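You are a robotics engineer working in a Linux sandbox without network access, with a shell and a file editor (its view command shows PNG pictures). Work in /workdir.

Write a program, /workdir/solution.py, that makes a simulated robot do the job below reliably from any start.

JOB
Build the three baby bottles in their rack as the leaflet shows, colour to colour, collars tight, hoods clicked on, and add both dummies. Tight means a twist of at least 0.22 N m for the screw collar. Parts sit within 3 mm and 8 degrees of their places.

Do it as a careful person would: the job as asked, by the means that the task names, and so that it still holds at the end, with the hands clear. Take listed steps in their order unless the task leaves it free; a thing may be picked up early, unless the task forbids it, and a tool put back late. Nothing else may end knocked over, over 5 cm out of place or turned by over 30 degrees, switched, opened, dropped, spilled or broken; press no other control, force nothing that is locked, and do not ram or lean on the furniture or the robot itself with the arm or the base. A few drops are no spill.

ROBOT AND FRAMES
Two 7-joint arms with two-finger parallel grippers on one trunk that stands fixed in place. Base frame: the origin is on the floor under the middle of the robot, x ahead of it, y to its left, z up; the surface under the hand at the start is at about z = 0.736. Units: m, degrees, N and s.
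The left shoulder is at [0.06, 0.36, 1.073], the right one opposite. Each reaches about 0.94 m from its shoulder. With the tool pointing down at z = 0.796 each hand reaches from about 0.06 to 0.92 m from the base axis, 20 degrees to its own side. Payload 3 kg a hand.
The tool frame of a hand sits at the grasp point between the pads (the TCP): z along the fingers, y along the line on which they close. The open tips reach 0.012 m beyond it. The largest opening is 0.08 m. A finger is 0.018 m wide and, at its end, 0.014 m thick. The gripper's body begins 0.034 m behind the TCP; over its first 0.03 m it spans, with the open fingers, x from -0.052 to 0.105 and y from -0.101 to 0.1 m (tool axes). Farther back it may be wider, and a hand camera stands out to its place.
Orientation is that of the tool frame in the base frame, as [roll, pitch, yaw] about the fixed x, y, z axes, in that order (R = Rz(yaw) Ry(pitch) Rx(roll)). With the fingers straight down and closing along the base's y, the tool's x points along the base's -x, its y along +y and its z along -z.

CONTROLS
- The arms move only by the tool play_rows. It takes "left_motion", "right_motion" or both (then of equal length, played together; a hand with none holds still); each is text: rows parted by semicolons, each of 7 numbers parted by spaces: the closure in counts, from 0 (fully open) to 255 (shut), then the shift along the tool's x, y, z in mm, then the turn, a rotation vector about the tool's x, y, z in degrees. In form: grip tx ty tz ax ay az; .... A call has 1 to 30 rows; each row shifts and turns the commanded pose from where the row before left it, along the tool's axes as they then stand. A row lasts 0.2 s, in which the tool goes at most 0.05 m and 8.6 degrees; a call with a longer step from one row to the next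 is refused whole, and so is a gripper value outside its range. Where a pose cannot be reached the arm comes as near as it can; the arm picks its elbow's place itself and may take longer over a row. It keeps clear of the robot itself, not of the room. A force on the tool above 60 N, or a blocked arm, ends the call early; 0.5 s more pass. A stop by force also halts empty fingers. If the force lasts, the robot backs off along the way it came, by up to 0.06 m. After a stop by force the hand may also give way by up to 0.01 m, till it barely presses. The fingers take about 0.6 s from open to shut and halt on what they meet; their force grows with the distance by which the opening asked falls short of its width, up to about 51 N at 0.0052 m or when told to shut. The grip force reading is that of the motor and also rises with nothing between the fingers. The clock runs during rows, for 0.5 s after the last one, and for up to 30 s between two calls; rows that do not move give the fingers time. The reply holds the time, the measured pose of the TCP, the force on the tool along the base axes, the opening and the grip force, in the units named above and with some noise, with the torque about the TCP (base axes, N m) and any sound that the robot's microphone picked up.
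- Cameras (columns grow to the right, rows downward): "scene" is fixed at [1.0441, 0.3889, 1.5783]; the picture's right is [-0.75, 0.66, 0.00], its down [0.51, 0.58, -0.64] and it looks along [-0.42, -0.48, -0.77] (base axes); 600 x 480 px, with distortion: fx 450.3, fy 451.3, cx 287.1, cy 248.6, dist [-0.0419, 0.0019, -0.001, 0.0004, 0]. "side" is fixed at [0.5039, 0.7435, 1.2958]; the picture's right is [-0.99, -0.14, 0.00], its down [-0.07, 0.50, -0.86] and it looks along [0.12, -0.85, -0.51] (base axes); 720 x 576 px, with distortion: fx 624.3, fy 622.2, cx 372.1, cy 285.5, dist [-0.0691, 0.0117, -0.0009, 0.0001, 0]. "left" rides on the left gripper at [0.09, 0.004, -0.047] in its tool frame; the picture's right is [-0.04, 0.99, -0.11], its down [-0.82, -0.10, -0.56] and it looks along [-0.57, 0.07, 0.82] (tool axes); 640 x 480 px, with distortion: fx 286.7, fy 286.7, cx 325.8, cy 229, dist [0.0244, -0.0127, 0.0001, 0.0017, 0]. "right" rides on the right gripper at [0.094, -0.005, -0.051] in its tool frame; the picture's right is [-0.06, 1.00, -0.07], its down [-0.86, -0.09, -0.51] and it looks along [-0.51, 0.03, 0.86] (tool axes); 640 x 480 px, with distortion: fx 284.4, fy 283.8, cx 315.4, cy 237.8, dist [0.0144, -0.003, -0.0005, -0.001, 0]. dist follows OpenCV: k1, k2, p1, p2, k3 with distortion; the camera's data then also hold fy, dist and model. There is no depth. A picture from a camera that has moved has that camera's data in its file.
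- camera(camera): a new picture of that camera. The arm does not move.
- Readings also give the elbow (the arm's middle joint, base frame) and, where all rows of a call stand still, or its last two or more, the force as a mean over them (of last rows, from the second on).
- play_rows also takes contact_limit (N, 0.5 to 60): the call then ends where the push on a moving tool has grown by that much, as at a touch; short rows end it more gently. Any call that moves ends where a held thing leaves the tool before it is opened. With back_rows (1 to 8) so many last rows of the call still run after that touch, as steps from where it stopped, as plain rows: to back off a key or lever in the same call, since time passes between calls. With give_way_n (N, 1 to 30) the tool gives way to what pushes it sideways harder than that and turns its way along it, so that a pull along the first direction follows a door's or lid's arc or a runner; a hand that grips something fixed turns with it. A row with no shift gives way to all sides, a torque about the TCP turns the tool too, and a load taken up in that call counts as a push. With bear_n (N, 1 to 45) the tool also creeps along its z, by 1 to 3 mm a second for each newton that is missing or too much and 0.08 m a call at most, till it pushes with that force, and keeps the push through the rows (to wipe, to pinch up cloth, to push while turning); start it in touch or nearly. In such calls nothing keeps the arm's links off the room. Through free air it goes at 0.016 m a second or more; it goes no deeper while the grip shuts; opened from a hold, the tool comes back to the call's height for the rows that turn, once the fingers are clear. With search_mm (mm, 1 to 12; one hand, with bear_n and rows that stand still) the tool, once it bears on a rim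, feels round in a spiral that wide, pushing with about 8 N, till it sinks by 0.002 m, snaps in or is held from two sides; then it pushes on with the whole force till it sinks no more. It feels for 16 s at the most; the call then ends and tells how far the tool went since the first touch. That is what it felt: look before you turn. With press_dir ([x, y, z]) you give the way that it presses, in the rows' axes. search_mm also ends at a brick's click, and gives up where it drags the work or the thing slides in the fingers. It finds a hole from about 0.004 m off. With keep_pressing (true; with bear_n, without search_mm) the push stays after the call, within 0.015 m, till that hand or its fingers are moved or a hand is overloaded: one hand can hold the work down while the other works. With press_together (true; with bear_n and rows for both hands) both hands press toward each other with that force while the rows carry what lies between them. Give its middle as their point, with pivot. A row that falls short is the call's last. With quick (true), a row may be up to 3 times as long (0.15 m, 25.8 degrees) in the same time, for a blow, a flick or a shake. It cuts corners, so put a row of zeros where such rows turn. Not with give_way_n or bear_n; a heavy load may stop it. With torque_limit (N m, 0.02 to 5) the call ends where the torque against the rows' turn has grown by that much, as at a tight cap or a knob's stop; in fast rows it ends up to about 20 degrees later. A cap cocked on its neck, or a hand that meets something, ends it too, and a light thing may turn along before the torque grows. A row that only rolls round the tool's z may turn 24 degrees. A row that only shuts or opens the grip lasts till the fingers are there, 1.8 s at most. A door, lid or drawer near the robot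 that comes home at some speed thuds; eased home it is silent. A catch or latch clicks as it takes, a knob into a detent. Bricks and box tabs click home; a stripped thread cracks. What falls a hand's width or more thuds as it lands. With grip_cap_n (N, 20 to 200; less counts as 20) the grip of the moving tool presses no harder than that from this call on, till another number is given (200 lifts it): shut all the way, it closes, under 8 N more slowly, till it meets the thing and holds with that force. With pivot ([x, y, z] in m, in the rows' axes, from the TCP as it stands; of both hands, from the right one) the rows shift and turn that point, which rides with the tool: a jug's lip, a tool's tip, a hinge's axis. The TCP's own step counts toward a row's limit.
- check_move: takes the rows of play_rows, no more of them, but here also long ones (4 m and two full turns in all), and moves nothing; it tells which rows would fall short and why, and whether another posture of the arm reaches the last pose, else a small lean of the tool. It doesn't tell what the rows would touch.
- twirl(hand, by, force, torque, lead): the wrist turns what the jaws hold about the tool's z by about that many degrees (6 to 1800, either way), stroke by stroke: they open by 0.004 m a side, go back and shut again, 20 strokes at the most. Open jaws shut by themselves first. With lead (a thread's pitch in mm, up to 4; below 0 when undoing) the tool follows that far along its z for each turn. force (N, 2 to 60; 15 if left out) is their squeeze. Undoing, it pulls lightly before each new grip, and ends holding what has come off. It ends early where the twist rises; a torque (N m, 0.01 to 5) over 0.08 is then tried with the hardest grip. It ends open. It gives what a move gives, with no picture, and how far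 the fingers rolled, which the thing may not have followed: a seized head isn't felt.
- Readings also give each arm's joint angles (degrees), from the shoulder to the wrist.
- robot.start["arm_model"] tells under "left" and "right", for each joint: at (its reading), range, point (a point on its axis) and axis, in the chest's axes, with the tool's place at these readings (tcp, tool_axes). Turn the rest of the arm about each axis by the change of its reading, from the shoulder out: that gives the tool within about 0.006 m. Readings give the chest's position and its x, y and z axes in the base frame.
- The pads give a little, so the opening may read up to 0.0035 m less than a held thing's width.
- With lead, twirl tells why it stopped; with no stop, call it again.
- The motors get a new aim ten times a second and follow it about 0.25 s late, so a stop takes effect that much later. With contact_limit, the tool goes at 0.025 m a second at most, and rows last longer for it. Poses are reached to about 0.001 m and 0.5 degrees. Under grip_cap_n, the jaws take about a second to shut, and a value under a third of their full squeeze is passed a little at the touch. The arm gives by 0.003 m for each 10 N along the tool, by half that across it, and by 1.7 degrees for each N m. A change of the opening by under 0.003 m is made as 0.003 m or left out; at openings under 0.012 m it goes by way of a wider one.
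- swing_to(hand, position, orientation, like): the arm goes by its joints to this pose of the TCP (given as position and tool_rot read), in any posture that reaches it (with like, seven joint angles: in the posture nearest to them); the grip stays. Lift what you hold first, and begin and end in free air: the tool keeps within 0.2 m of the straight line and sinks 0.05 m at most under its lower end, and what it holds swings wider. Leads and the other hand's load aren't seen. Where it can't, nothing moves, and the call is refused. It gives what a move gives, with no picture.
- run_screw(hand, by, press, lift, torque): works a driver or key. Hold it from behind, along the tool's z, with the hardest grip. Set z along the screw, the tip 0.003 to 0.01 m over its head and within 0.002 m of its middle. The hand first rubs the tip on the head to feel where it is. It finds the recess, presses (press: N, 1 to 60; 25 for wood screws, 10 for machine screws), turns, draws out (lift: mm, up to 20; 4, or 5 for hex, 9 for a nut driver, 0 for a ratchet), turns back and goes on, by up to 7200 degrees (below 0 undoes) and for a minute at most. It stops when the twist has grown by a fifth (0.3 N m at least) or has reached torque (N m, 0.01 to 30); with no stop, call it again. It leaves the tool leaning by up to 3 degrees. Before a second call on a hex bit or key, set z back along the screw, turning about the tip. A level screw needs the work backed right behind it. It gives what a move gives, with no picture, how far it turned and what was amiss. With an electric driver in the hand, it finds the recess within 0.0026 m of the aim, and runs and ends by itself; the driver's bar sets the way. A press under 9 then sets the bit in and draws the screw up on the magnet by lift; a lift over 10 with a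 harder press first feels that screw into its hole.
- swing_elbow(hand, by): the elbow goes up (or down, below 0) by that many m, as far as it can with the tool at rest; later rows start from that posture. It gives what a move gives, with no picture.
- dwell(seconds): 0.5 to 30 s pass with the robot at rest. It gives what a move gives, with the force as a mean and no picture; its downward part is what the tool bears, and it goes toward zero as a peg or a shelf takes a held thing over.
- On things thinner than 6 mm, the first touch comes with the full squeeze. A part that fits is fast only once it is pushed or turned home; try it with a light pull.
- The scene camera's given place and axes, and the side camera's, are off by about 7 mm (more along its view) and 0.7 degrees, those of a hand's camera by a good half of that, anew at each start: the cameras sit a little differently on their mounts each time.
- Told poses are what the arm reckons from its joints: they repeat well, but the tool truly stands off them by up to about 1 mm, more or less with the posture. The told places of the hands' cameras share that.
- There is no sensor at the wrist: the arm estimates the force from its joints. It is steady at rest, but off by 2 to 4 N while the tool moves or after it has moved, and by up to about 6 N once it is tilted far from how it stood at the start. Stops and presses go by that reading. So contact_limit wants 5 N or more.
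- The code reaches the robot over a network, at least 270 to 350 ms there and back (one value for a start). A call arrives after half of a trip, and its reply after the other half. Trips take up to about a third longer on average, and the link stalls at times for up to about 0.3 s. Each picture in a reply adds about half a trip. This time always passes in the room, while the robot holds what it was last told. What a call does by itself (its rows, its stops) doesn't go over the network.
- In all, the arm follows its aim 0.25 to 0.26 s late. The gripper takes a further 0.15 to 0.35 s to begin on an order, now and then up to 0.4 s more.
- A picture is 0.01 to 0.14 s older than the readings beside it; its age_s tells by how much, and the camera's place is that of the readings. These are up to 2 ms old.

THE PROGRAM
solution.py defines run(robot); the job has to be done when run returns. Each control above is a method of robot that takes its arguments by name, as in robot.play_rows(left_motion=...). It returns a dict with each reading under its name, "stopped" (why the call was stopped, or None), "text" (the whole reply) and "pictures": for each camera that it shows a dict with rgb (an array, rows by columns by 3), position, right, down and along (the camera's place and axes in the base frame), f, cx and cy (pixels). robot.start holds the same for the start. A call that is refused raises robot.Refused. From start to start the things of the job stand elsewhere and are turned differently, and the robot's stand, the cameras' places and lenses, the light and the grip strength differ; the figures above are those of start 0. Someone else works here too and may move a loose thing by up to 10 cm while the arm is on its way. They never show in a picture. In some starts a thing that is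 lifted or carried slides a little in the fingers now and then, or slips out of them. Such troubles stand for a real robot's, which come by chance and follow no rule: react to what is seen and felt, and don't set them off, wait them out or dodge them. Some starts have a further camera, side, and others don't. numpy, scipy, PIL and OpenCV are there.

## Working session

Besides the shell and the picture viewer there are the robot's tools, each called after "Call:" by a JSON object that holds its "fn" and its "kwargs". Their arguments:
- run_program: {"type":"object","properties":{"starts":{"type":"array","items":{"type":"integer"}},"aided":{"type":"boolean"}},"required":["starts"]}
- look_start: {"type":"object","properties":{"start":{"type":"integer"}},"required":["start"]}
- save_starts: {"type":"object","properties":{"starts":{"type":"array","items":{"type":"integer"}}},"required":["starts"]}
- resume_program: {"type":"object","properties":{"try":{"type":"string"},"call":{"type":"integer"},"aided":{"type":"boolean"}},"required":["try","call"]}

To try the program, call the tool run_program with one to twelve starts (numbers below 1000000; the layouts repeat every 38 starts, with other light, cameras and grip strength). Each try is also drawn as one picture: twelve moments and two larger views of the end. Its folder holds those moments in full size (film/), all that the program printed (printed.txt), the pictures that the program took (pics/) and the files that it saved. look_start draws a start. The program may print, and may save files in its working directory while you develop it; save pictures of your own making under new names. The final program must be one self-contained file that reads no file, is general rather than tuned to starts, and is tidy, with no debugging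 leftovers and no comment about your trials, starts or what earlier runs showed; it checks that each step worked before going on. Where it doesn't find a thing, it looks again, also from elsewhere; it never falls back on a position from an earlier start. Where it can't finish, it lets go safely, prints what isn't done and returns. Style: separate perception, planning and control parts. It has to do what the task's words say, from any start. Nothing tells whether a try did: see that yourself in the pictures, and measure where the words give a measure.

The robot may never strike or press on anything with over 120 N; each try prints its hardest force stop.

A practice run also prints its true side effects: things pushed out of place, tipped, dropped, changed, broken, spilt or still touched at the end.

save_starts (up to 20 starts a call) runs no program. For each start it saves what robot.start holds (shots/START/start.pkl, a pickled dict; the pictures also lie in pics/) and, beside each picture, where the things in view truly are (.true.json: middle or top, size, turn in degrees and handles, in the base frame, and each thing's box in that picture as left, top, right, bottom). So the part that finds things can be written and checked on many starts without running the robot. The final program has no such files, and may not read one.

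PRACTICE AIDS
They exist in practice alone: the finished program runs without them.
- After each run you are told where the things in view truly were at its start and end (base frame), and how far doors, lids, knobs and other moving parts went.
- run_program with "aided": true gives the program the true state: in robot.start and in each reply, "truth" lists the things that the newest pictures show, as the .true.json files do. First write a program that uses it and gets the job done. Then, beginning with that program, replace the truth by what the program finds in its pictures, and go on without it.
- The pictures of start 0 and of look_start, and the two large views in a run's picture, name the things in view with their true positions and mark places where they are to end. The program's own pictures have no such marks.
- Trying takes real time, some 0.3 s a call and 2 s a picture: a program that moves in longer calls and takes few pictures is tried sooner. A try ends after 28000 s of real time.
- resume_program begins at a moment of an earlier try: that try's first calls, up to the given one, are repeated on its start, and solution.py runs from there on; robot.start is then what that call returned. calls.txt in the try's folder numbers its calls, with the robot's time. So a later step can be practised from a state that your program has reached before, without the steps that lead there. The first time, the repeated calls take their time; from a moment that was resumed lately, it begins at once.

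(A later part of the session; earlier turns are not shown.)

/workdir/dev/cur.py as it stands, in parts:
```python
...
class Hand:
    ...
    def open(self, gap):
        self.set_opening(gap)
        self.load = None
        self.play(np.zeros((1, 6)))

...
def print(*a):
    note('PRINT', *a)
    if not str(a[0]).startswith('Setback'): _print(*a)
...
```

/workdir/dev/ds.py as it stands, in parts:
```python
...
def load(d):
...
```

```bash
cd /workdir; python3 - <<'E'
import json,glob,numpy as np
for f in sorted(glob.glob('runs/049_start177/pics/*.json'),key=lambda f:int(f.split('/')[-1].split('_')[0])):
    d=json.load(open(f))
    p=np.array(d['position']);a=np.array(d['along'])
    t=(0.77-p[2])/a[2]
    if p[2]<0.95: print(f.split('/')[-1],p.round(3),(p+t*a).round(3))
E
cat src/p1b_view.py
```

```text
078_left.json [0.616 0.327 0.937] [0.705 0.244 0.77 ]
101_left.json [0.529 0.314 0.935] [0.618 0.229 0.77 ]
131_left.json [0.541 0.053 0.915] [ 0.571 -0.048  0.77 ]
146_left.json [0.743 0.231 0.914] [0.819 0.161 0.77 ]
160_left.json [0.743 0.232 0.916] [0.821 0.159 0.77 ]
174_right.json [ 0.733 -0.297  0.9  ] [ 0.838 -0.24   0.77 ]
224_right.json [ 0.862 -0.167  0.888] [ 0.843 -0.067  0.77 ]
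230_right.json [ 0.854 -0.28   0.937] [ 0.817 -0.064  0.77 ]
315_right.json [ 0.827 -0.111  0.892] [ 0.838 -0.021  0.77 ]
321_right.json [ 0.844 -0.219  0.937] [ 0.809 -0.003  0.77 ]
323_right.json [ 0.607 -0.017  0.937] [ 0.824 -0.019  0.77 ]
354_left.json [0.77  0.123 0.884] [0.812 0.022 0.77 ]
401_left.json [0.747 0.14  0.893] [0.807 0.026 0.77 ]
444_right.json [ 0.737 -0.153  0.909] [ 0.832 -0.102  0.77 ]
448_right.json [ 0.614 -0.1    0.937] [ 0.832 -0.102  0.77 ]
450_right.json [ 0.853 -0.304  0.937] [ 0.819 -0.089  0.77 ]
456_left.json [0.583 0.542 0.87 ] [0.65  0.513 0.77 ]
469_left.json [0.616 0.328 0.949] [0.708 0.238 0.77 ]
478_left.json [0.616 0.327 0.921] [0.697 0.25  0.77 ]
482_left.json [0.434 0.638 0.87 ] [0.506 0.634 0.77 ]
493_left.json [0.53  0.315 0.946] [0.623 0.227 0.77 ]
503_left.json [0.53  0.315 0.946] [0.623 0.227 0.77 ]
510_left.json [0.53  0.315 0.92 ] [0.611 0.239 0.77 ]
514_left.json [ 0.603 -0.095  0.873] [ 0.586 -0.168  0.77 ]
604_right.json [ 0.76  -0.363  0.859] [ 0.831 -0.324  0.77 ]
694_left.json [ 0.804 -0.115  0.889] [ 0.75  -0.092  0.77 ]
710_left.json [0.622 0.322 0.941] [0.684 0.263 0.77 ]
719_left.json [ 0.627 -0.052  0.873] [ 0.648 -0.123  0.77 ]
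731_left.json [0.528 0.315 0.927] [0.611 0.236 0.77 ]
741_left.json [ 0.68  -0.097  0.852] [ 0.805 -0.213  0.77 ]
747_left.json [0.612 0.416 0.857] [0.635 0.239 0.77 ]
749_left.json [0.612 0.416 0.84 ] [0.631 0.274 0.77 ]
753_left.json [0.612 0.414 0.851] [0.633 0.247 0.77 ]
755_left.json [0.776 0.111 0.866] [0.916 0.079 0.77 ]
761_left.json [0.543 0.402 0.872] [0.537 0.249 0.77 ]
763_left.json [0.542 0.403 0.852] [0.538 0.281 0.77 ]
767_left.json [0.542 0.403 0.864] [0.536 0.263 0.77 ]
807_right.json [ 0.887 -0.215  0.892] [ 0.849 -0.14   0.77 ]
815_right.json [ 0.636 -0.21   0.938] [ 0.843 -0.137  0.77 ]
847_left.json [0.754 0.092 0.877] [ 0.829 -0.049  0.77 ]
886_left.json [0.742 0.232 0.915] [0.819 0.159 0.77 ]
903_right.json [ 0.736 -0.15   0.878] [ 0.8   -0.098  0.77 ]
909_right.json [ 0.591 -0.074  0.938] [ 0.81  -0.076  0.77 ]
942_left.json [0.19  0.489 0.921] [0.186 0.46  0.77 ]


# ----------------------------------------------------------------------------------------------
# Perception
# ----------------------------------------------------------------------------------------------

CHROMAS = np.float32([(-0.46, -0.29), (-0.22, 0.33), (0.4, 0.45), (0.39, 0.27), (0.23, -0.1), (-0.11, -0.045),
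                      (0, 0), (-0.32, -0.03)])  # from BLUE to TABLE, under white light
CONVINCING = 0.28  # the likeness from which a thing counts as seen
FINGER, OUTSIDE = 1, 2  # what may cover a pixel
TABLE_LEVEL = 738  # only a first guess; the rack tells the true height


def camera_pose(picture):
    return frame(1000 * np.array(picture["position"]),
                 squared_up(np.array([picture["right"], picture["down"], picture["along"]]).T))


def chroma(rgb):
    """Hue and saturation as a point in a plane."""
    return rgb @ np.float32([[1, 0], [-0.5, 0.866], [-0.5, -0.866]]) / (rgb.max(-1, keepdims=True) + 8)


def sample(image, pixels):
    count = pixels.size // 2
    sheet = np.resize(np.float32(pixels), (count // 64 + 1, 64, 2))
    values = cv2.remap(image, sheet, None, cv2.INTER_CUBIC, borderMode=cv2.BORDER_REPLICATE)
    return values.reshape(-1, 3)[:count].reshape(pixels.shape[:-1] + (3,))


class Camera:
    """A hand camera; its true mount and its colour cast are measured on the rack."""

    def __init__(self, picture, tool):
        self.told_mount = self.mount = np.linalg.inv(tool) @ camera_pose(picture)
        self.focal = np.array([picture["f"], picture.get("fy", picture["f"])])
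        self.middle = np.array([picture["cx"], picture["cy"]])
        self.distortion = np.array(picture.get("dist", np.zeros(5)))
        self.size = np.array(picture["rgb"].shape[1::-1])
        self.gains, self.chromas = np.ones(3, np.float32), CHROMAS.copy()

    def balance(self, white, table):
        self.gains = np.float32(white.mean() / white)
        shades = chroma(table * self.gains)
        self.chromas[TABLE] = np.median(shades[shades[:, 0] <= np.percentile(shades[:, 0], 50)], 0)

    def classify(self, image):
        """For each pixel, how likely each colour from BLUE to DARK is, from 0 to 255."""
        steps = np.arange(-100, 101) / 100
        likelihood = np.exp(-norm(combinations(steps, steps).T[:, None] - self.chromas) / 0.025)
        chances = likelihood / (likelihood.sum(1, keepdims=True) + 3e-5)
        chances = np.column_stack([chances, chances[:, GREY] + chances[:, WHITE]]).reshape(201, 201, -1)
        shade, value = np.int32(100.5 + 100 * chroma(image * self.gains)), image.max(-1)
        dark = (2.5 - 4 * value / np.median(value)).clip(0, 1)
        return np.dstack([np.uint8(255 * chances)[shade[..., 0], shade[..., 1]], np.uint8(255 * dark)])

    def project(self, points):
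        flat = points[..., :2] / np.maximum(points[..., 2:], 1)
        square = np.minimum((flat ** 2).sum(-1, keepdims=True), 2.5)
        radial, skew = self.distortion[:2], self.distortion[[3, 2]]
        stretch = 1 + square * (radial[0] + square * radial[1]) + 2 * (flat.clip(-2, 2) @ skew)[..., None]
        return (flat * stretch + square * skew) * self.focal + self.middle


def edge_layers(image):
    """For each pixel, how clearly an edge runs in each of twelve directions, from 0 to 255."""
    right, down = (cv2.Sobel(image, -1, *order, scale=0.25) for order in ((1, 0), (0, 1)))
    xx, xy, yy = (product.sum(-1) for product in (right * right, right * down, down * down))
    layers, grain = [], 25 + 3 * np.median(xx + yy)
    for cosine, sine in np.float32(revolve(1, 0, np.arange(12) * np.pi / 12)[:, :2]):
        along = xx * cosine ** 2 + 2 * xy * cosine * sine + yy * sine ** 2
        layers.append(np.uint8(255 * ((xx + yy - 4 * along) / (xx + yy + 2 * along + grain)).clip(0, 1)))
    return np.dstack(layers)


class View:
    def __init__(self, camera, picture, gap):
        self.camera, self.gap, self.fingers = camera, gap, hand_blocks(gap)[:5]
        self.tool = camera_pose(picture) @ np.linalg.inv(camera.told_mount)
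        self.image = cv2.GaussianBlur(np.float32(picture["rgb"]), (0, 0), 0.7)
        self.edges = edge_layers(self.image)
        self.develop()

    def develop(self):
        """Works out what depends on the camera's calibration: the colours, and what the fingers cover."""
        self.paints = self.camera.classify(self.image)
        self.covered = np.pad(np.zeros(self.camera.size[::-1] - 8, np.uint8), 4, constant_values=OUTSIDE)
        for block in self.fingers:
            corners = apply(np.linalg.inv(self.camera.mount), combinations(*(block.spans + [-1, 1])).T)
            cv2.fillConvexPoly(self.covered[4:-4, 4:-4], cv2.convexHull(np.int32(self.camera.project(corners) - 4)),
                               FINGER)

    @property
    def pose(self):
        return self.tool @ self.camera.mount

    @property
    def eye(self):
        return self.pose[:3, 3]

    def project(self, points):
        pose = self.pose
        return self.camera.project((points - pose[:3, 3]) @ pose[:3, :3])

    def cells(self, pixels):
        cells = (pixels + 0.5).clip(0, self.camera.size - 1).astype(int)
        return cells[..., 1], cells[..., 0]

    def shows(self, points, others=()):
        cover = self.covered[self.cells(self.project(points))]
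        shown, in_hand = cover == 0, (cover == FINGER) & (norm(points - self.tool[:3, 3]) < 45)
        if in_hand.any():
            local = apply(np.linalg.inv(self.tool), points[in_hand])
            shown[in_hand] = ~np.any([block.hides(local, self.camera.mount[:3, 3]) for block in self.fingers], 0)
        for other in others:
            shown[shown] = ~other.hides(points[shown], self.eye)
        return shown

    def colours(self, points):
        return sample(self.image, self.project(points)).clip(0)

    def pixels_per_mm(self, point):
        return self.camera.focal[0] / max(30, (point - self.eye) @ self.pose[:3, 2])

    def outline(self, body, others):
        outline = body.shape.outline(body.local(self.eye))
        return outline[:, self.shows(apply(body.placing, outline[0]), others)]

    def edges_along(self, outline, slide=0):
        """For each outline point, slid by that many pixels: how clearly the picture has that edge, from 0 to 1."""
        pixels, ahead = self.project(outline)
        directions = np.round(np.arctan2(*(ahead - pixels).T[::-1]) * 12 / np.pi).astype(int) % 12
        return self.edges[(*self.cells(pixels + slide), directions)] / np.float32(255)

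    def edges_near(self, outline, reach):
        """For each outline point: the nearest edge in the picture, its normal and its weight."""
        pixels, ahead = self.project(outline)
        along = unit(ahead - pixels)
        normals = along[:, ::-1] * [1, -1]
        offsets = np.arange(-np.ceil(2 * reach + 1.5), np.ceil(2 * reach + 1.5) + 0.1, 0.5)
        line = pixels[:, None] + offsets[:, None] * normals[:, None]
        profile = sum(sample(self.image, line + aside * along[:, None]) for aside in (-1, 0, 1)) / 3
        slope = norm(profile[:, 2:] - profile[:, :-2])
        before, here, after = slope[:, :-2], slope[:, 1:-1], slope[:, 2:]
        merit = (here >= before) * (here > after) * here / (here + 8) * np.exp(-(offsets[2:-2] / reach) ** 2 / 2)
        best = np.arange(len(pixels)), merit.argmax(1)
        bend = np.minimum(before[best] - 2 * here[best] + after[best], -1e-3)
        offset = offsets[2:-2][best[1]] + (0.25 * (before[best] - after[best]) / bend).clip(-0.5, 0.5)
        return pixels + offset[:, None] * normals, normals, (merit[best] > 0) / (1 + 36 / (here[best] ** 2 + 1e-6))


def fit(build, spread, views, reaches, others=()):
    """The body build(values) whose outline lies best on the pictures' edges.

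    The values are expected within about +-spread; reaches tells, round by round, how far to seek an edge.
    """
    spread = np.array(spread, float)
    values, nudges = np.zeros(len(spread)), np.diag(spread)[spread > 0]
    for reach in reaches:
        body, sights, trust, width = build(values), [], [], []
        for view in views:
            outline = view.outline(body, others)
            if outline.shape[1] > 8:
                pixels = max(1, reach * view.pixels_per_mm(body.centre))
                edges, normals, weights = view.edges_near(apply(body.placing, outline), pixels)
                sights.append((view, outline[0], edges, normals))
                trust.extend(weights)
                width.extend([pixels / 2] * len(weights))
        if not sights:
            break

        def misses(trial):
            placing = build(trial).placing
            return np.concatenate([((view.project(apply(placing, points)) - edges) * normals).sum(1)
                                   for view, points, edges, normals in sights])

        miss = misses(values)
        slopes = np.array([misses(values + nudge / 100) - miss for nudge in nudges]) * 100
        step = np.zeros(len(nudges))
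        for _ in range(4):
            weighted = slopes * trust / (1 + ((miss + step @ slopes) / width) ** 2)
            step = -np.linalg.solve(weighted @ slopes.T + 5 * np.eye(len(step)),
                                    weighted @ miss + 5 * values[spread > 0] / spread[spread > 0])
        values = values + step @ nudges
    return build(values)


def refine(body, spread, views, reaches, others=(), about=None):
    """Fits the body's pose; spread bounds its shifts and turns in the frame 'about' (else round its centre)."""
    about = frame(body.centre) if about is None else about
    back = np.linalg.inv(about)
    return fit(lambda values: body.moved(about @ motion(values) @ back), spread, views, reaches, others)


def edge_match(body, views, others=(), shifts=np.zeros(3)):
    """The share of the body's outline that runs along edges in the pictures."""
    right, total = 0, 20
    for view in views:
        outline = apply(body.placing, view.outline(body, others))
        slide = view.project(body.centre + shifts) - view.project(body.centre)
        right += view.edges_along(outline, slide[..., None, :]).sum(-1)
        total += outline.shape[1]
    return right / total


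def exposure(body, views, others):
    """The share of the body's outline that nothing hides."""
    return np.mean([view.outline(body, others).size / body.shape.outline(body.local(view.eye)).size for view in views])


def covers(body, beneath, views, others):
    """Whether the body's own edges show more clearly than those which it would hide on the thing beneath."""
    own, hidden = [0], [0]
    for view in views:
        upper, lower = (apply(thing.placing, view.outline(thing, [other for other in others if other is not thing]))
                        for thing in (body, beneath))
        apart = norm(view.project(upper[0])[:, None] - view.project(lower[0])) > 2 * view.pixels_per_mm(body.centre)
        own.extend(view.edges_along(upper[:, apart.all(1)]))
        hidden.extend(view.edges_along(lower[:, apart.all(0) & body.hides(lower[0], view.eye)]))
    note(" covers", body.name, np.mean(own), np.mean(hidden))  # dev
    return np.mean(own) > 1.2 * np.mean(hidden)


def paint_match(body, views, others=(), shifts=np.zeros(3)):
    """The share of the body's visible skin that has its proper colour; small patches count for more."""
    right, total, points = 0, 1e-6, body.points
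    paints = np.where(body.shape.paints == OWN, body.colour, body.shape.paints)
    for view in views:
        facing = (body.shape.normals * unit(body.local(view.eye) - body.shape.points)).sum(1)
        seen = np.flatnonzero((facing > 0.1) & (paints != ANY))
        seen = seen[view.shows(points[seen], [body, *others])]
        weights = facing[seen] / np.sqrt(np.bincount(paints[seen], facing[seen])[paints[seen]] + 3)
        slide = view.project(body.centre + shifts) - view.project(body.centre)
        right += (view.paints[(*view.cells(view.project(points[seen]) + slide[..., None, :]), paints[seen])]
                  @ weights / 255)
        total += weights.sum()
    if body.kind == "bottle":  # its see-through band pales when seen aslant, and doesn't show at all from above
        return np.sqrt((right + 0.5) / (total + 1))
    return right / total


def likeness(body, views, others=(), shifts=np.zeros(3)):
    return edge_match(body, views, others, shifts) * paint_match(body, views, others, shifts)


def slid(body, distance, lifts, views, others=()):
    """The likeness and the body after it is slid, and raised by one of the lifts, to where it matches best."""
    steps = np.arange(-distance, distance + 0.1, 2)
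    shifts = combinations(steps, steps, lifts).T
    scores = likeness(body, views, others, shifts)
    return scores.max(), body.moved(frame(shifts[scores.argmax()]))


class Chart:
    """What several views agree on over a patch of the table."""
    CELL = 5

    def __init__(self, views, middle, half_sizes):
        self.views = views
        self.cells = np.stack(np.meshgrid(*[at + np.arange(-half, half + 1, self.CELL)
                                            for at, half in zip(middle, half_sizes)], indexing="ij"), -1)

    def votes(self, level):
        """For each cell at that height: the votes for each colour, and how many views cast them."""
        points = np.insert(self.cells.reshape(-1, 2), 2, level, 1)
        votes, voters = np.zeros((len(points), DARK + 1)), np.zeros(len(points))
        for view in self.views:
            shown = np.flatnonzero(norm(points - view.eye) < 640)
            shown = shown[view.shows(points[shown])]
            votes[shown] += view.paints[view.cells(view.project(points[shown]))] / 255
            voters[shown] += 1
        return votes.reshape(self.cells.shape[:2] + (-1,)), voters.reshape(self.cells.shape[:2] + (1,))

    def colours(self, level):
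        votes, voters = self.votes(level)
        return votes / (voters + 0.5)

    def bare(self, level):
        """1 where some view has seen the bare table."""
        votes, voters = self.votes(level)
        return (votes[..., TABLE] / (0.6 + 0.25 * voters[..., 0])).clip(0, 1)

    def best_place(self, marks, yaws, level):
        """The pose at which the marks (layer, points) gather the most."""
        best = []
        for yaw in yaws:
            score = 0
            for layer, points in marks:
                stencil = np.zeros((121, 121))
                np.add.at(stencil, tuple(np.int32(apply(turn("z", yaw), points)[:, :2].T / self.CELL + 60.5)), 1)
                score = score + cv2.filter2D(layer, -1, stencil / len(points), borderType=cv2.BORDER_CONSTANT)
            best.append((score.max(), yaw, *self.cells.reshape(-1, 2)[score.argmax()]))
        _, yaw, x, y = max(best)
        return shift(x, y, level) @ turn("z", yaw)

    def peaks(self, level, colours):
        """For each of these colours, the strength and place of its blobs, the strongest first."""
        heights = level + np.arange(8, 165, 11)
        layers, peaks = [np.float32(self.colours(height)) for height in heights if colours], {}
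        for colour in colours:
            blobs = ndimage.gaussian_filter(np.dstack([layer[..., colour] for layer in layers]),
                                            (2.2, 2.2, 0.4) if colour <= YELLOW else (1.5, 1.5, 0.4))
            tops = np.argwhere((blobs == ndimage.maximum_filter(blobs, (7, 7, 5))) & (blobs > 0.18))
            peaks[colour] = sorted(((blobs[row, column, layer], np.append(self.cells[row, column], heights[layer]))
                                    for row, column, layer in tops), key=lambda peak: -peak[0])
        return peaks


def patch(x_span, y_span):
    return combinations(evenly(*x_span, 5), evenly(*y_span, 5), [0]).T


def border(half_length, half_width):
    points = patch((-half_length - 15, half_length + 15), (-half_width - 15, half_width + 15))
    return points[(abs(points[:, :2]) > [half_length, half_width]).any(1)]


def spot_rack(chart, level):
    plate, rings = chart.colours(level + PLATE), chart.colours(level + 20)
    marks = [(rings[..., colour], at + revolve(np.array([[24], [28], [32]]), 0, np.arange(40) / 6.37).reshape(-1, 3))
             for colour, at in RINGS.items()]
    marks += [(plate[..., WHITE], patch((-115, 115), (-55, -10))), (plate[..., TABLE], border(135, 66))]
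    return Body("rack", chart.best_place(marks, range(0, 360, 5), level))


def resized(body, values):
    return replace(body, pose=body.pose @ shift(*values[:3]) @ turn("z", values[3]), scale=body.scale + values[4])


def calibrate(rack, views, cameras):
    """Fits the rack's pose and size together with the cameras' mounts; the best of several first guesses wins."""
    def build(guess, values):
        for camera, change in zip(cameras, values[5:].reshape(-1, 6)):
            camera.mount = camera.told_mount @ motion(change)
        return resized(guess, values)

    views, results = [view for view in views if norm(view.eye - rack.centre) < 540], []
    for level, scale in [(rack.pose[2, 3], rack.scale),
                         *itertools.product((TABLE_LEVEL - 7, TABLE_LEVEL + 9), (0.95, 1.06))]:
        guess = replace(rack.moved(shift(z=level - rack.pose[2, 3])), scale=scale)
        fitted = fit(partial(build, guess), [10, 10, 10, 4, 0.06] + [4, 4, 6, 0.5, 0.5, 0.5] * len(cameras), views,
                     (9, 9, 6, 6, 4, 3, 2, 1.5, 1, 1))
        results.append((edge_match(fitted, views), fitted, [camera.mount for camera in cameras]))
    _, rack, mounts = max(results, key=lambda result: result[0])
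    note(" calibrated", rack.centre, rack.scale, np.array([100 * result[0] for result in results]))  # dev
    for camera, mount in zip(cameras, mounts):
        camera.mount = mount
    return rack
```

```bash
cd /workdir; python3 - <<'E'
from PIL import Image
names=['131_left','146_left','886_left','174_right','224_right','354_left']
m=Image.new('RGB',(1920,960))
for i,n in enumerate(names):
    m.paste(Image.open(f'runs/049_start177/pics/{n}.png'),(640*(i%3),480*(i//3)))
m.save('pics/m.png')
E
cat dev/ds.py; sed -n 1,140p src/p1a_shapes.py
```

```text
import sys,pickle,glob,time
import numpy as np
np.set_printoptions(precision=2,suppress=True,linewidth=220)
src=''.join(open(f).read() for f in sorted(glob.glob('/workdir/src/p*.py'))); open('/workdir/dev/cur.py','w').write(src+open('/workdir/dev/devtail.py').read())
from cur import *
import cur
del print
def load(d):
    st,L,Q=pickle.load(open(d+'/log.pkl','rb'))
    cams={s:Camera(st['pictures'][s],Arm(st,s).tool) for s in('left','right')}; V=[]; T={}
    for side,tag,pic,tr in [(s,'start',st['pictures'][s],st['truth']) for s in cams]+L:
        v=View(cams[side],pic,80); v.tag=tag; v.side=side; v.pic=pic; V.append(v)
        for t in tr: T[(t['name'],tuple(np.round(np.array(t['centre'])*1000)))]=t
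    out=[]
    for t in T.values():
        t=dict(t,kind=t['name'].split()[1],c=1000*np.array(t['centre']))
        if all(norm(t['c']-o['c'])>5 for o in out): out.append(t)
    return st,cams,V,out
DIRS=sorted(glob.glob('/workdir/runs/01[56]_start*'))
def draw(v,bodies,z=1,col=(255,0,0),crop=None):
    im=cv2.resize(np.uint8(v.pic['rgb'] if hasattr(v,'pic') else v.image),None,fx=z,fy=z,interpolation=cv2.INTER_CUBIC)
    for b in bodies:
        X=apply(b.placing,b.shape.outline(b.local(v.eye))[0]); X=X[v.shows(X,[o for o in bodies if o is not b])]
        for p in v.project(X): cv2.circle(im,tuple(((p+.5)*z*16-8).astype(int)),8,col,-1,cv2.LINE_AA,4)
    if crop is not None:
        c=(v.project(crop[0][None])[0]+.5)*z; im=cv2.getRectSubPix(im,(crop[1],crop[2]),(float(c[0]),float(c[1])))
    return im
def sheet(ims,cols,out='/workdir/pics/m.png'):
    ims=list(ims)
    while len(ims)%cols: ims.append(ims[0]*0)
    cv2.imwrite(out,np.vstack([np.hstack(ims[i:i+cols]) for i in range(0,len(ims),cols)])[...,::-1])
def loadcal(d):
    st,cams,V,T=load(d); p,k,C=pickle.load(open(d+'/cal.pkl','rb'))
    for s,c in cams.items(): c.mount,c.gains,c.chromas=C[s]; c.chromas[:TABLE]=CHROMAS[:TABLE]
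    for v in V: v.develop()
    return 500*(st['left_position'][1]+st['right_position'][1]),cams,V,T,Body('rack',p,k)

class Run:
    """Perception calls of a recorded try: .calls = [(name, t, blob, truth)], .args(i) rebuilds scene and views."""
    def __init__(s,d):
        s.d=d=d if '/' in d else glob.glob('/workdir/runs/'+d)[0]
        s.st,s.rec=pickle.load(open(d+'/rec.pkl','rb')); s.calls,C=pickle.load(open(d+'/sights.pkl','rb')); s.cams={}; s.V={}
        for k,v in C.items(): s.cams[k]=c=Camera.__new__(Camera); vars(c).update(v); c.chromas[:TABLE]=CHROMAS[:TABLE]
        s.files=sorted([f for f in glob.glob(d+'/pics/*.png') if '/000_' not in f],key=lambda f:int(f.split('/')[-1].split('_')[0])); s.shots=[r for n,k,r in s.rec if n=='camera']
    def view(s,key):
        if key not in s.V:
            i,side,gap=key; pic=dict(s.shots[i]['pictures'][side],rgb=cv2.imread(s.files[i])[...,::-1].copy())
            if len(s.V)>30: s.V.clear()
            v=s.V[key]=View(s.cams[side],pic,gap); v.pic=pic; v.key=key; v.file=s.files[i]
        return s.V[key]
    def args(s,i):
        memo={}
        def b(x):
            if isinstance(x,dict) and '@' in x:
                if x['@']=='View': return s.view(x['key'])
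                if id(x) not in memo:
                    c=getattr(cur,x['@']); memo[id(x)]=o=c.__new__(c); vars(o).update({k:b(v) for k,v in x.items() if k!='@'})
                return memo[id(x)]
            if isinstance(x,dict): return {k:b(v) for k,v in x.items()}
            if isinstance(x,(list,tuple)): return type(x)(b(y) for y in x)
            return x
        r=b(pickle.loads(s.calls[i][2])); vars(r[0][0]).setdefault('refuted',[]); return r
    def find(s,name,t): return min((i for i,c in enumerate(s.calls) if c[0]==name),key=lambda i:abs(s.calls[i][1]-t-.5))
    def redo(s,i):
        a,k=s.args(i); return getattr(Scene,s.calls[i][0])(*a,**k)
def plan_view(sc,z=.6):
    im=np.full((int(900*z),int(1700*z),3),255,np.uint8); f=lambda p:(int((sc.middle+850-p[1])*z),int((1150-p[0])*z))
    for p in sc.free_spots: cv2.circle(im,f(p),1,(200,255,200),-1)
    for p in sc.walls: cv2.circle(im,f(p),2,(0,0,0),-1)
    for b in sc.bodies():
        for p in b.points: cv2.circle(im,f(p),0,(150,150,150) if b.colour==ANY else (0,0,255),-1)
    for b in sc.loose: cv2.putText(im,b.name,f(b.centre),0,.4,(255,0,0))
    return im


# ----------------------------------------------------------------------------------------------
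# Shapes
# ----------------------------------------------------------------------------------------------

BLUE, GREEN, YELLOW, ORANGE, PINK, GREY, WHITE, TABLE, PALE, DARK, OWN, ANY = range(12)
COLOUR_NAMES = {BLUE: "blue ", GREEN: "green ", YELLOW: "yellow "}


def revolve(radial, axial, angles):
    return np.stack(np.broadcast_arrays(radial * np.cos(angles), radial * np.sin(angles), axial), -1)


def evenly(start, end, spacing, least=1):
    count = max(least, round(abs(end - start) / spacing))
    return start + (np.arange(count) + 0.5) * (end - start) / count


class Lathe:
    """A turned solid, given by corners (radius, height, paint up to the next corner)."""

    def __init__(self, corners, at=(0, 0, 0)):
        self.at, corners = np.array(at, float), np.array(corners, float)
        self.starts, self.sides = corners[:-1, :2], np.diff(corners[:, :2], axis=0)
        normals = unit(self.sides[:, ::-1] * [1, -1])
        creases, skin, self.flanks = [], [], []
        for index, (start, side, normal) in enumerate(zip(self.starts, self.sides, normals)):
            if index:
                angles = evenly(0, 2 * np.pi, 2.5 / start[0], 12)
                creases.append(np.stack([self.at + revolve(*start, angles), revolve(1, 0, angles + np.pi / 2),
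                                         revolve(*normals[index - 1], angles), revolve(*normal, angles)], 1))
            if abs(normal[0]) > 0.15:
                self.flanks += [(*(start + share * side), *normal) for share in evenly(0, 1, 2.5 / norm(side))]
            for share in evenly(0, 1, 5 / norm(side)):
                radius, height = start + share * side
                angles = evenly(0, 2 * np.pi, 5 / radius, 6)
                skin.append(np.column_stack([self.at + revolve(radius, height, angles), revolve(*normal, angles),
                                             np.full(len(angles), corners[index, 2])]))
        self.creases, self.skin, self.flanks = np.concatenate(creases), np.concatenate(skin), np.array(self.flanks)

    def grazed(self, eye):
        """Points and tangents where the line of sight grazes the round flanks."""
        eye = eye - self.at
        radius, height, outward, upward = self.flanks.T
        cosine = (radius - upward * (eye[2] - height) / outward) / (norm(eye[:2]) + 1e-9)
        radius, height, outward, upward = self.flanks[abs(cosine) < 1].T
        angles = np.arctan2(eye[1], eye[0]) + np.outer([-1, 1], np.arccos(cosine[abs(cosine) < 1]))
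        return np.stack([self.at + revolve(radius, height, angles),
                         revolve(-upward, outward, angles)], 2).reshape(-1, 2, 3)

    def hides(self, points, eye):
        rays, points = unit(eye - points), points - self.at
        rise = np.where(abs(self.sides[:, 1]) < 0.01, 0.01, self.sides[:, 1])
        slope = self.sides[:, 0] / rise
        radius, growth = self.starts[:, 0] + slope * (points[:, 2:] - self.starts[:, 1]), slope * rays[:, 2:]
        square = (rays[:, :2] ** 2).sum(1, keepdims=True) - growth ** 2 + 1e-12
        linear = (points[:, :2] * rays[:, :2]).sum(1, keepdims=True) - radius * growth
        root = linear ** 2 - square * ((points[:, :2] ** 2).sum(1, keepdims=True) - radius ** 2)
        way = (np.multiply.outer([-1, 1], np.sqrt(abs(root))) - linear) / square
        share = (points[:, 2:] + way * rays[:, 2:] - self.starts[:, 1]) / rise
        return ((root > 0) & (way > 0.5) & (abs(share - 0.5) <= 0.5)).any((0, 2))


class Block:
    """A cuboid, given by its spans along x, y and z."""

    def __init__(self, *spans, paint=ANY):
        self.spans, self.paint = np.sort(np.array(spans, float)), paint
        self.corners = combinations(*self.spans).T

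    def grid(self, fixed, spacing):
        return combinations(*[[span[fixed[axis]]] if axis in fixed else evenly(*span, spacing)
                              for axis, span in enumerate(self.spans)]).T

    @cached_property
    def creases(self):
        axes = np.eye(3)
        return np.concatenate([
            np.stack(np.broadcast_arrays(self.grid({one: first, other: second}, 6), axes[3 - one - other],
                                         (2 * first - 1) * axes[one], (2 * second - 1) * axes[other]), 1)
            for one, other in ((0, 1), (0, 2), (1, 2)) for first in (0, 1) for second in (0, 1)])

    @cached_property
    def skin(self):
        return np.array([(*point, *((2 * end - 1) * np.eye(3)[axis]), self.paint)
                         for axis in range(3) for end in (0, 1) for point in self.grid({axis: end}, 12)])

    def grazed(self, eye):
        return np.zeros((0, 2, 3))

    def hides(self, points, eye):
        ways = np.sort((self.spans - points[..., None]) / (unit(eye - points)[..., None] + 1e-12))
        enters, leaves = ways[..., 0].max(1), ways[..., 1].min(1)
        return (leaves > np.maximum(enters, 0.5)) & (enters < norm(eye - points))

    def distance(self, points):
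        beyond = abs(points - self.spans.mean(1)) - np.diff(self.spans)[:, 0] / 2
        return norm(np.maximum(beyond, 0)) + np.minimum(beyond.max(-1), 0)


class Shape:
    def __init__(self, *solids):
        self.solids = solids
        self.creases = np.concatenate([solid.creases for solid in solids])
        self.sharp = (self.creases[:, 2] * self.creases[:, 3]).sum(1) < 0.82
        skin = np.concatenate([solid.skin for solid in solids])
        self.points, self.normals, self.paints = skin[:, :3], skin[:, 3:6], skin[:, 6].astype(int)
        self.height, self.radius = self.creases[:, 0, 2].max(), norm(self.creases[:, 0, :2]).max()

    def hides(self, points, eye):
        return np.any([solid.hides(points, eye) for solid in self.solids], 0)

    def outline(self, eye):
        """Pairs of points, 0.1 mm apart, along all the edges that the eye can see."""
        facing = np.einsum("nkj,nj->nk", self.creases[:, 2:], eye - self.creases[:, 0]) > 0
        shown = np.where(self.sharp, facing.any(1), facing[:, 0] ^ facing[:, 1])
        edges = np.concatenate([self.creases[shown, :2]] + [solid.grazed(eye) for solid in self.solids])
        edges = edges[~self.hides(edges[:, 0], eye)]
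        return np.stack([edges[:, 0], edges[:, 0] + 0.1 * edges[:, 1]])


def tube(outer, inner, height, paint, at):
    return Lathe([(outer + 0.5, 0, ANY), (outer, 0, paint), (outer, height, paint), (inner, height, ANY),
                  (inner, 0, ANY), (inner - 0.5, 0, ANY)], at)


PLATE = 6.3
RINGS = {BLUE: (-90, 21, PLATE), GREEN: (0, 21, PLATE), YELLOW: (90, 21, PLATE)}
POSTS = [(-45, -33, PLATE), (45, -33, PLATE)]
LEAFLET_LEAN = 62
SHAPES = {
    "bottle": Shape(Lathe([(0, 0, ANY), (25, 0, ANY), (25, 80, ANY), (23, 86.1, ANY), (17.7, 90.3, ANY),
                           (17.6, 104.5, ANY), (14.7, 104.5, ANY), (14.7, 90, ANY)]),
                    Lathe([(25, 49.2, ANY), (25.1, 49.2, OWN), (25.1, 75.9, ANY), (25, 75.9, ANY)])),
    "vent": Shape(Lathe([(0, 0, ANY), (4.7, 0, PALE), (4.8, 39, PALE), (13.8, 39, PALE), (13.9, 44.5, ANY),
                         (16.9, 44.7, ANY), (16.9, 47.9, PALE), (6.3, 47.9, PALE), (6.4, 58.3, ANY),
                         (5, 60.2, PALE), (0, 60.4, ANY)])),
    "teat": Shape(Lathe([(0, 9, ANY), (7.8, 9, ANY), (7.8, 0, ORANGE), (17.3, 0, ANY), (17.3, 1.8, ORANGE),
                         (12.6, 1.8, ORANGE), (12.6, 10.4, ORANGE), (10.5, 17.1, ORANGE), (5.2, 24.1, ORANGE),
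```

View /workdir/pics/m.png

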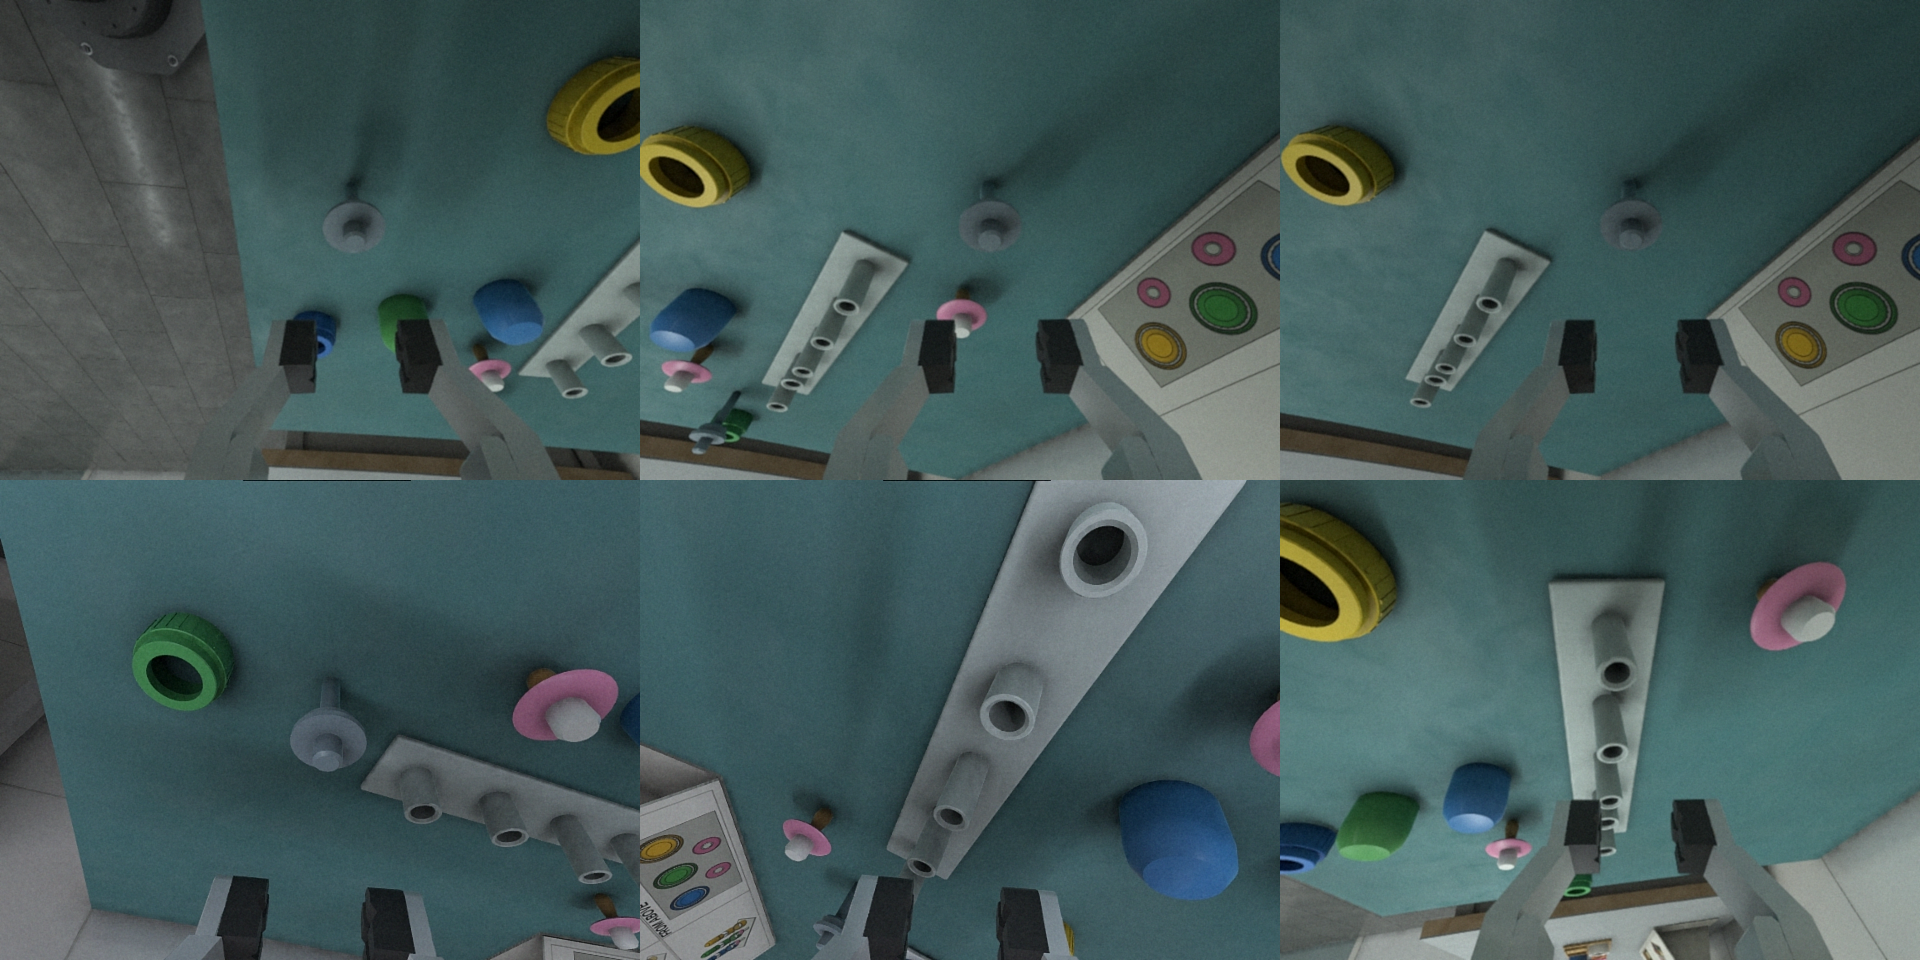

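```bash
cd /workdir; cat runs/049_start177/pics/146_left.json; head -20 runs/049_start177/calls.txt | cut -c1-220; sed -n 140,150p runs/049_start177/calls.txt | cut -c1-200; cat src/p3_hand.py | sed -n 1,70p; cat dev/devtail.py; ls dev
```

```text
{"position": [0.7429, 0.2313, 0.9139], "right": [0.6773, 0.7357, -0.0026], "down": [0.5972, -0.5478, 0.5858], "along": [0.4296, -0.3983, -0.8104], "f": 283.5, "cx": 333.2, "cy": 226.0, "fy": 283.7, "dist": [0.0088, 0.0083, -0.0016, 0.0018, 0], "model": "radial", "age_s": 0.05}1 0.3 s camera
2 0.8 s camera
3 5.0 s play_rows
4 6.9 s play_rows
5 7.2 s camera
6 10.1 s play_rows
7 10.5 s camera
8 14.3 s play_rows
9 14.7 s camera
10 17.7 s play_rows
11 18.1 s camera
12 20.7 s play_rows
13 21.1 s camera
14 28.3 s play_rows
15 32.3 s play_rows
16 32.6 s camera
17 35.3 s play_rows
18 35.6 s camera
19 39.8 s play_rows
20 40.2 s camera
140 376.0 s play_rows
141 378.0 s swing_elbow
142 384.9 s play_rows
143 385.2 s camera
144 387.4 s play_rows
145 389.7 s play_rows
146 390.8 s play_rows
147 393.1 s play_rows
148 394.8 s play_rows
149 400.4 s play_rows
150 400.8 s camera


# ----------------------------------------------------------------------------------------------
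# Control
# ----------------------------------------------------------------------------------------------

class Hand:
    def __init__(self, robot, side):
        self.robot, self.side, self.sign = robot, side, 1 if side == "left" else -1
        self.arm = Arm(robot.start, side)
        self.camera = Camera(self.picture(), self.arm.tool)
        self.load, self.width = None, 0  # the held part in the tool frame, and its width between the fingers
        self.closure, self.parked, self.heard = 0, False, ""
        self.tried = []  # the poses at which it has gone for a part without getting it
        self.read(robot.start)

    def read(self, reply):
        def reading(name):
            return np.array(reply[f"{self.side}_{name}"], float)

        attitude = Rotation.from_euler("xyz", reading("tool_rot"), degrees=True).as_matrix()
        self.pose, self.joints = frame(1000 * reading("position"), attitude), reading("joint angles")
        self.gap, self.force, self.torque = 1000 * reading("finger_gap"), reading("force"), reading("ft_torque")
        self.heard += "".join(row for row in reply["text"].splitlines() if row.startswith("heard"))

    def call(self, control, **arguments):
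        """Calls one of the robot's controls; tells whether it ran without a stop."""
        try:
            reply = control(**arguments)
        except self.robot.Refused as refusal:
            raise Setback(f"the robot refused a move: {refusal}") from refusal
        self.read(reply)
        return not (reply["stopped"] or "out of reach" in reply["text"])

    def picture(self):
        return self.robot.camera(camera=self.side)["pictures"][self.side]

    def look(self):
        return View(self.camera, self.picture(), self.gap)

    def play(self, steps, **options):
        rows = [" ".join([str(self.closure), *(f"{value:.3f}" for value in step)]) for step in steps]
        return all(self.call(self.robot.play_rows, **{f"{self.side}_motion": "; ".join(rows[first:first + 30])},
                             **options) for first in range(0, len(rows), 30))

    def follow(self, waypoints, stride=48, **options):
        """Goes through the waypoints, more slowly where the way leads down."""
        poses = [self.pose]
        for waypoint in waypoints:
            steep = unit(waypoint[:3, 3] - poses[-1][:3, 3])[2] < -0.7
            poses.extend(line(poses[-1], waypoint, min(stride, 20) if steep else stride, 8.4))
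        return self.play(step_between(np.array(poses[:-1]), np.array(poses[1:])), **options)

    def off(self, pose):
        """How far the tool is from the pose; a degree counts as 1.5 mm."""
        return norm(step_between(self.pose, pose) * [1, 1, 1, 1.5, 1.5, 1.5])

    def check_load(self):
        if self.load:
            self.play(np.zeros((8, 6)))
            if self.gap < 3:
                self.load = None
                raise Setback("the part slipped out of the fingers")

    def reach(self, pose, within=0.9):
        """Goes straight to a pose nearby and corrects what is left over."""
        for _ in range(3):
            if self.off(pose) > within and not self.follow([pose], stride=10):
                self.check_load()
                raise Setback("the hand was stopped")


# ---- dev only ----
import pickle as _pk, time as _time, traceback as _tb
_S = dict(t=0, truth=[], rec=[], quiet=False)
def _f(x):
    if isinstance(x, (float, np.floating)) or (isinstance(x, np.ndarray) and x.ndim == 0): return ('%.2f' if abs(x) < 10 else '%.1f') % x
    if isinstance(x, np.ndarray): return '[' + ' '.join('%.1f' % v for v in x.ravel()) + ']'
    return str(x)
_LINES = []
def note(*a):
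    _LINES.append('%4d ' % _S['t'] + ' '.join(_f(x) for x in a))
    if _S.get('echo'): _print(_LINES[-1])
_print = print
def print(*a):
    note('PRINT', *a)
    if not str(a[0]).startswith('Setback'): _print(*a)
def true_off(body, axes):
    T = [t for t in _S['truth'] if body.kind == t['name'].split()[1] and norm(1000 * np.array(t['centre']) - body.centre) < 30]
    return 'true%s t%d' % (_f((1000 * np.array(T[0]['centre']) - body.centre) @ axes[:3, :3]), T[0]['tilt']) if T else ''
def stack_truth(seat, hand):
    if not _S['truth']: return ''
    T = {t['name'].split()[1]: t for t in _S['truth'] if norm(1000 * np.array(t['centre'][:2]) - seat.centre[:2]) < 15}
    if 'collar' in T and 'bottle' in T: return 'b %d rel %d dz %d' % (T['bottle']['yaw'], (T['bottle']['yaw'] - T['collar']['yaw']) % 360, 1000 * (T['collar']['centre'][2] - T['bottle']['centre'][2]) + .5)
    return 'b %d' % T['bottle']['yaw'] if 'bottle' in T else ''
class _Rec:
    def __init__(s, robot): s.robot = robot; s.start = robot.start; s.Refused = robot.Refused
    def __getattr__(s, name):
        def call(**k):
            try: r = getattr(s.robot, name)(**k)
            except s.robot.Refused as e:
                note('REFUSED', name, e); _S['rec'].append((name, k, None)); raise
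            _S['rec'].append((name, k, {**r, 'pictures': {c: {a: b for a, b in p.items() if a != 'rgb'} for c, p in (r.get('pictures') or {}).items()}}))
            _S['t'] = r.get('time_s', _S['t']); _S['truth'] = r.get('truth') or _S['truth']
            if name != 'camera':
                ex = [l for l in r['text'].split('\n') if not l.startswith(('left_', 'right_', 'time_s', 'chest', 'left joints', 'right joints', 'stops so far', 'stopped in'))]
                if ex or (r['stopped'] and 'contact_limit' not in k): note('   >>', str(r['stopped'])[:100], ' | '.join(ex)[:200])
            return r
        return call
_S['sights'] = []; _S['cams'] = {}
_look = Hand.look
def _tagged(hand):
    v = _look(hand); v.key = (sum(c[0] == 'camera' for c in _S['rec']) - 1, hand.side, v.gap); _S['cams'][hand.side] = hand.camera; return v
Hand.look = _tagged
def _logged(name):
    f = getattr(Scene, name)
    def g(*a, **k):
        top = not _S.get('depth'); _S['depth'] = _S.get('depth', 0) + 1
        try:
            if top and _S['rec']: _S['sights'].append((name, _S['t'], _pk.dumps(_plain((a, k))), _S['truth']))
            return f(*a, **k)
        finally: _S['depth'] -= 1
    setattr(Scene, name, g)
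def _plain(x, memo=None):
    memo = {} if memo is None else memo
    if isinstance(x, View): return {'@': 'View', 'key': x.key}
    if isinstance(x, (Scene, Body, Step)):
        if id(x) not in memo:
            memo[id(x)] = d = {'@': type(x).__name__}; d.update({k: _plain(v, memo) for k, v in vars(x).items()})
        return memo[id(x)]
    if isinstance(x, (list, tuple)): return type(x)(_plain(y, memo) for y in x)
    if isinstance(x, dict): return {k: _plain(v, memo) for k, v in x.items()}
    return np.float32(x) if isinstance(x, np.ndarray) and x.size > 100 else x
for _n in ('find_rack', 'take_stock', 'update', 'track_rack', 'track', 'held', 'aim', 'sighting', 'offered', 'clings'): _logged(_n)
_run = run
def run(robot):
    t0, c0 = _time.time(), _time.process_time()
    try: _run(_Rec(robot))
    except Exception: print(_tb.format_exc()[-900:])
    _print('setbacks', sum('PRINT Setback' in l for l in _LINES), 'twists', *[l.split()[2] for l in _LINES if l[6:11] == 'twist'])
    note('real', _time.time() - t0, 'cpu', _time.process_time() - c0)
    if not _S.get('echo'):
        _pk.dump(({k: v for k, v in robot.start.items() if k != 'pictures'}, _S['rec']), open('rec.pkl', 'wb')); _pk.dump((_S['sights'], {k: vars(c) for k, c in _S['cams'].items()}), open('sights.pkl', 'wb')); open('notes.txt', 'w').write('\n'.join(_LINES) + '\n')
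a1.py
a2.py
a3.py
a4.py
a5.py
a6.py
base0.py
build.py
cal.py
cal0.npy
cal2.py
col.py
cur.py
devtail.py
ds.py
e1.py
e2.py
e3.py
e30.py
e31.py
e32.py
e33.py
e4.py
e40.py
e41.py
e42.py
e43.py
e44.py
e5.py
e6.py
e7.py
e8.py
ed.py
endm.py
ev.sh
fallen.py
final_039.py
final_048.py
final_049.py
h.py
h1.py
h2.py
h3.py
h4.py
h5.py
h6.py
h7.py
h8.py
h9.py
handm.py
k1.py
k10.py
k11.py
k12.py
k13.py
k14.py
k15.py
k2.py
k20.py
k21.py
k22.py
k3.py
k4.py
k5.py
k6.py
k7.py
k8.py
k9.py
leaf.py
mkres.py
mont.py
ortho.py
prof.py
prof2.py
q1.py
q2.py
q3.py
s2.py
src_019
src_023
src_024
src_029
src_038
src_047
st.py
survey.py
t1.py
t2.py
t3.py
t4.py
t5.py
t6.py
t7.py
t8.py
t9.py
tr.py
tri.py
truth.py
v1.py
vis0.py
x1.py
x_drop.py
x_res.py
x_res2.py
x_topple.py
xp_head.py
```

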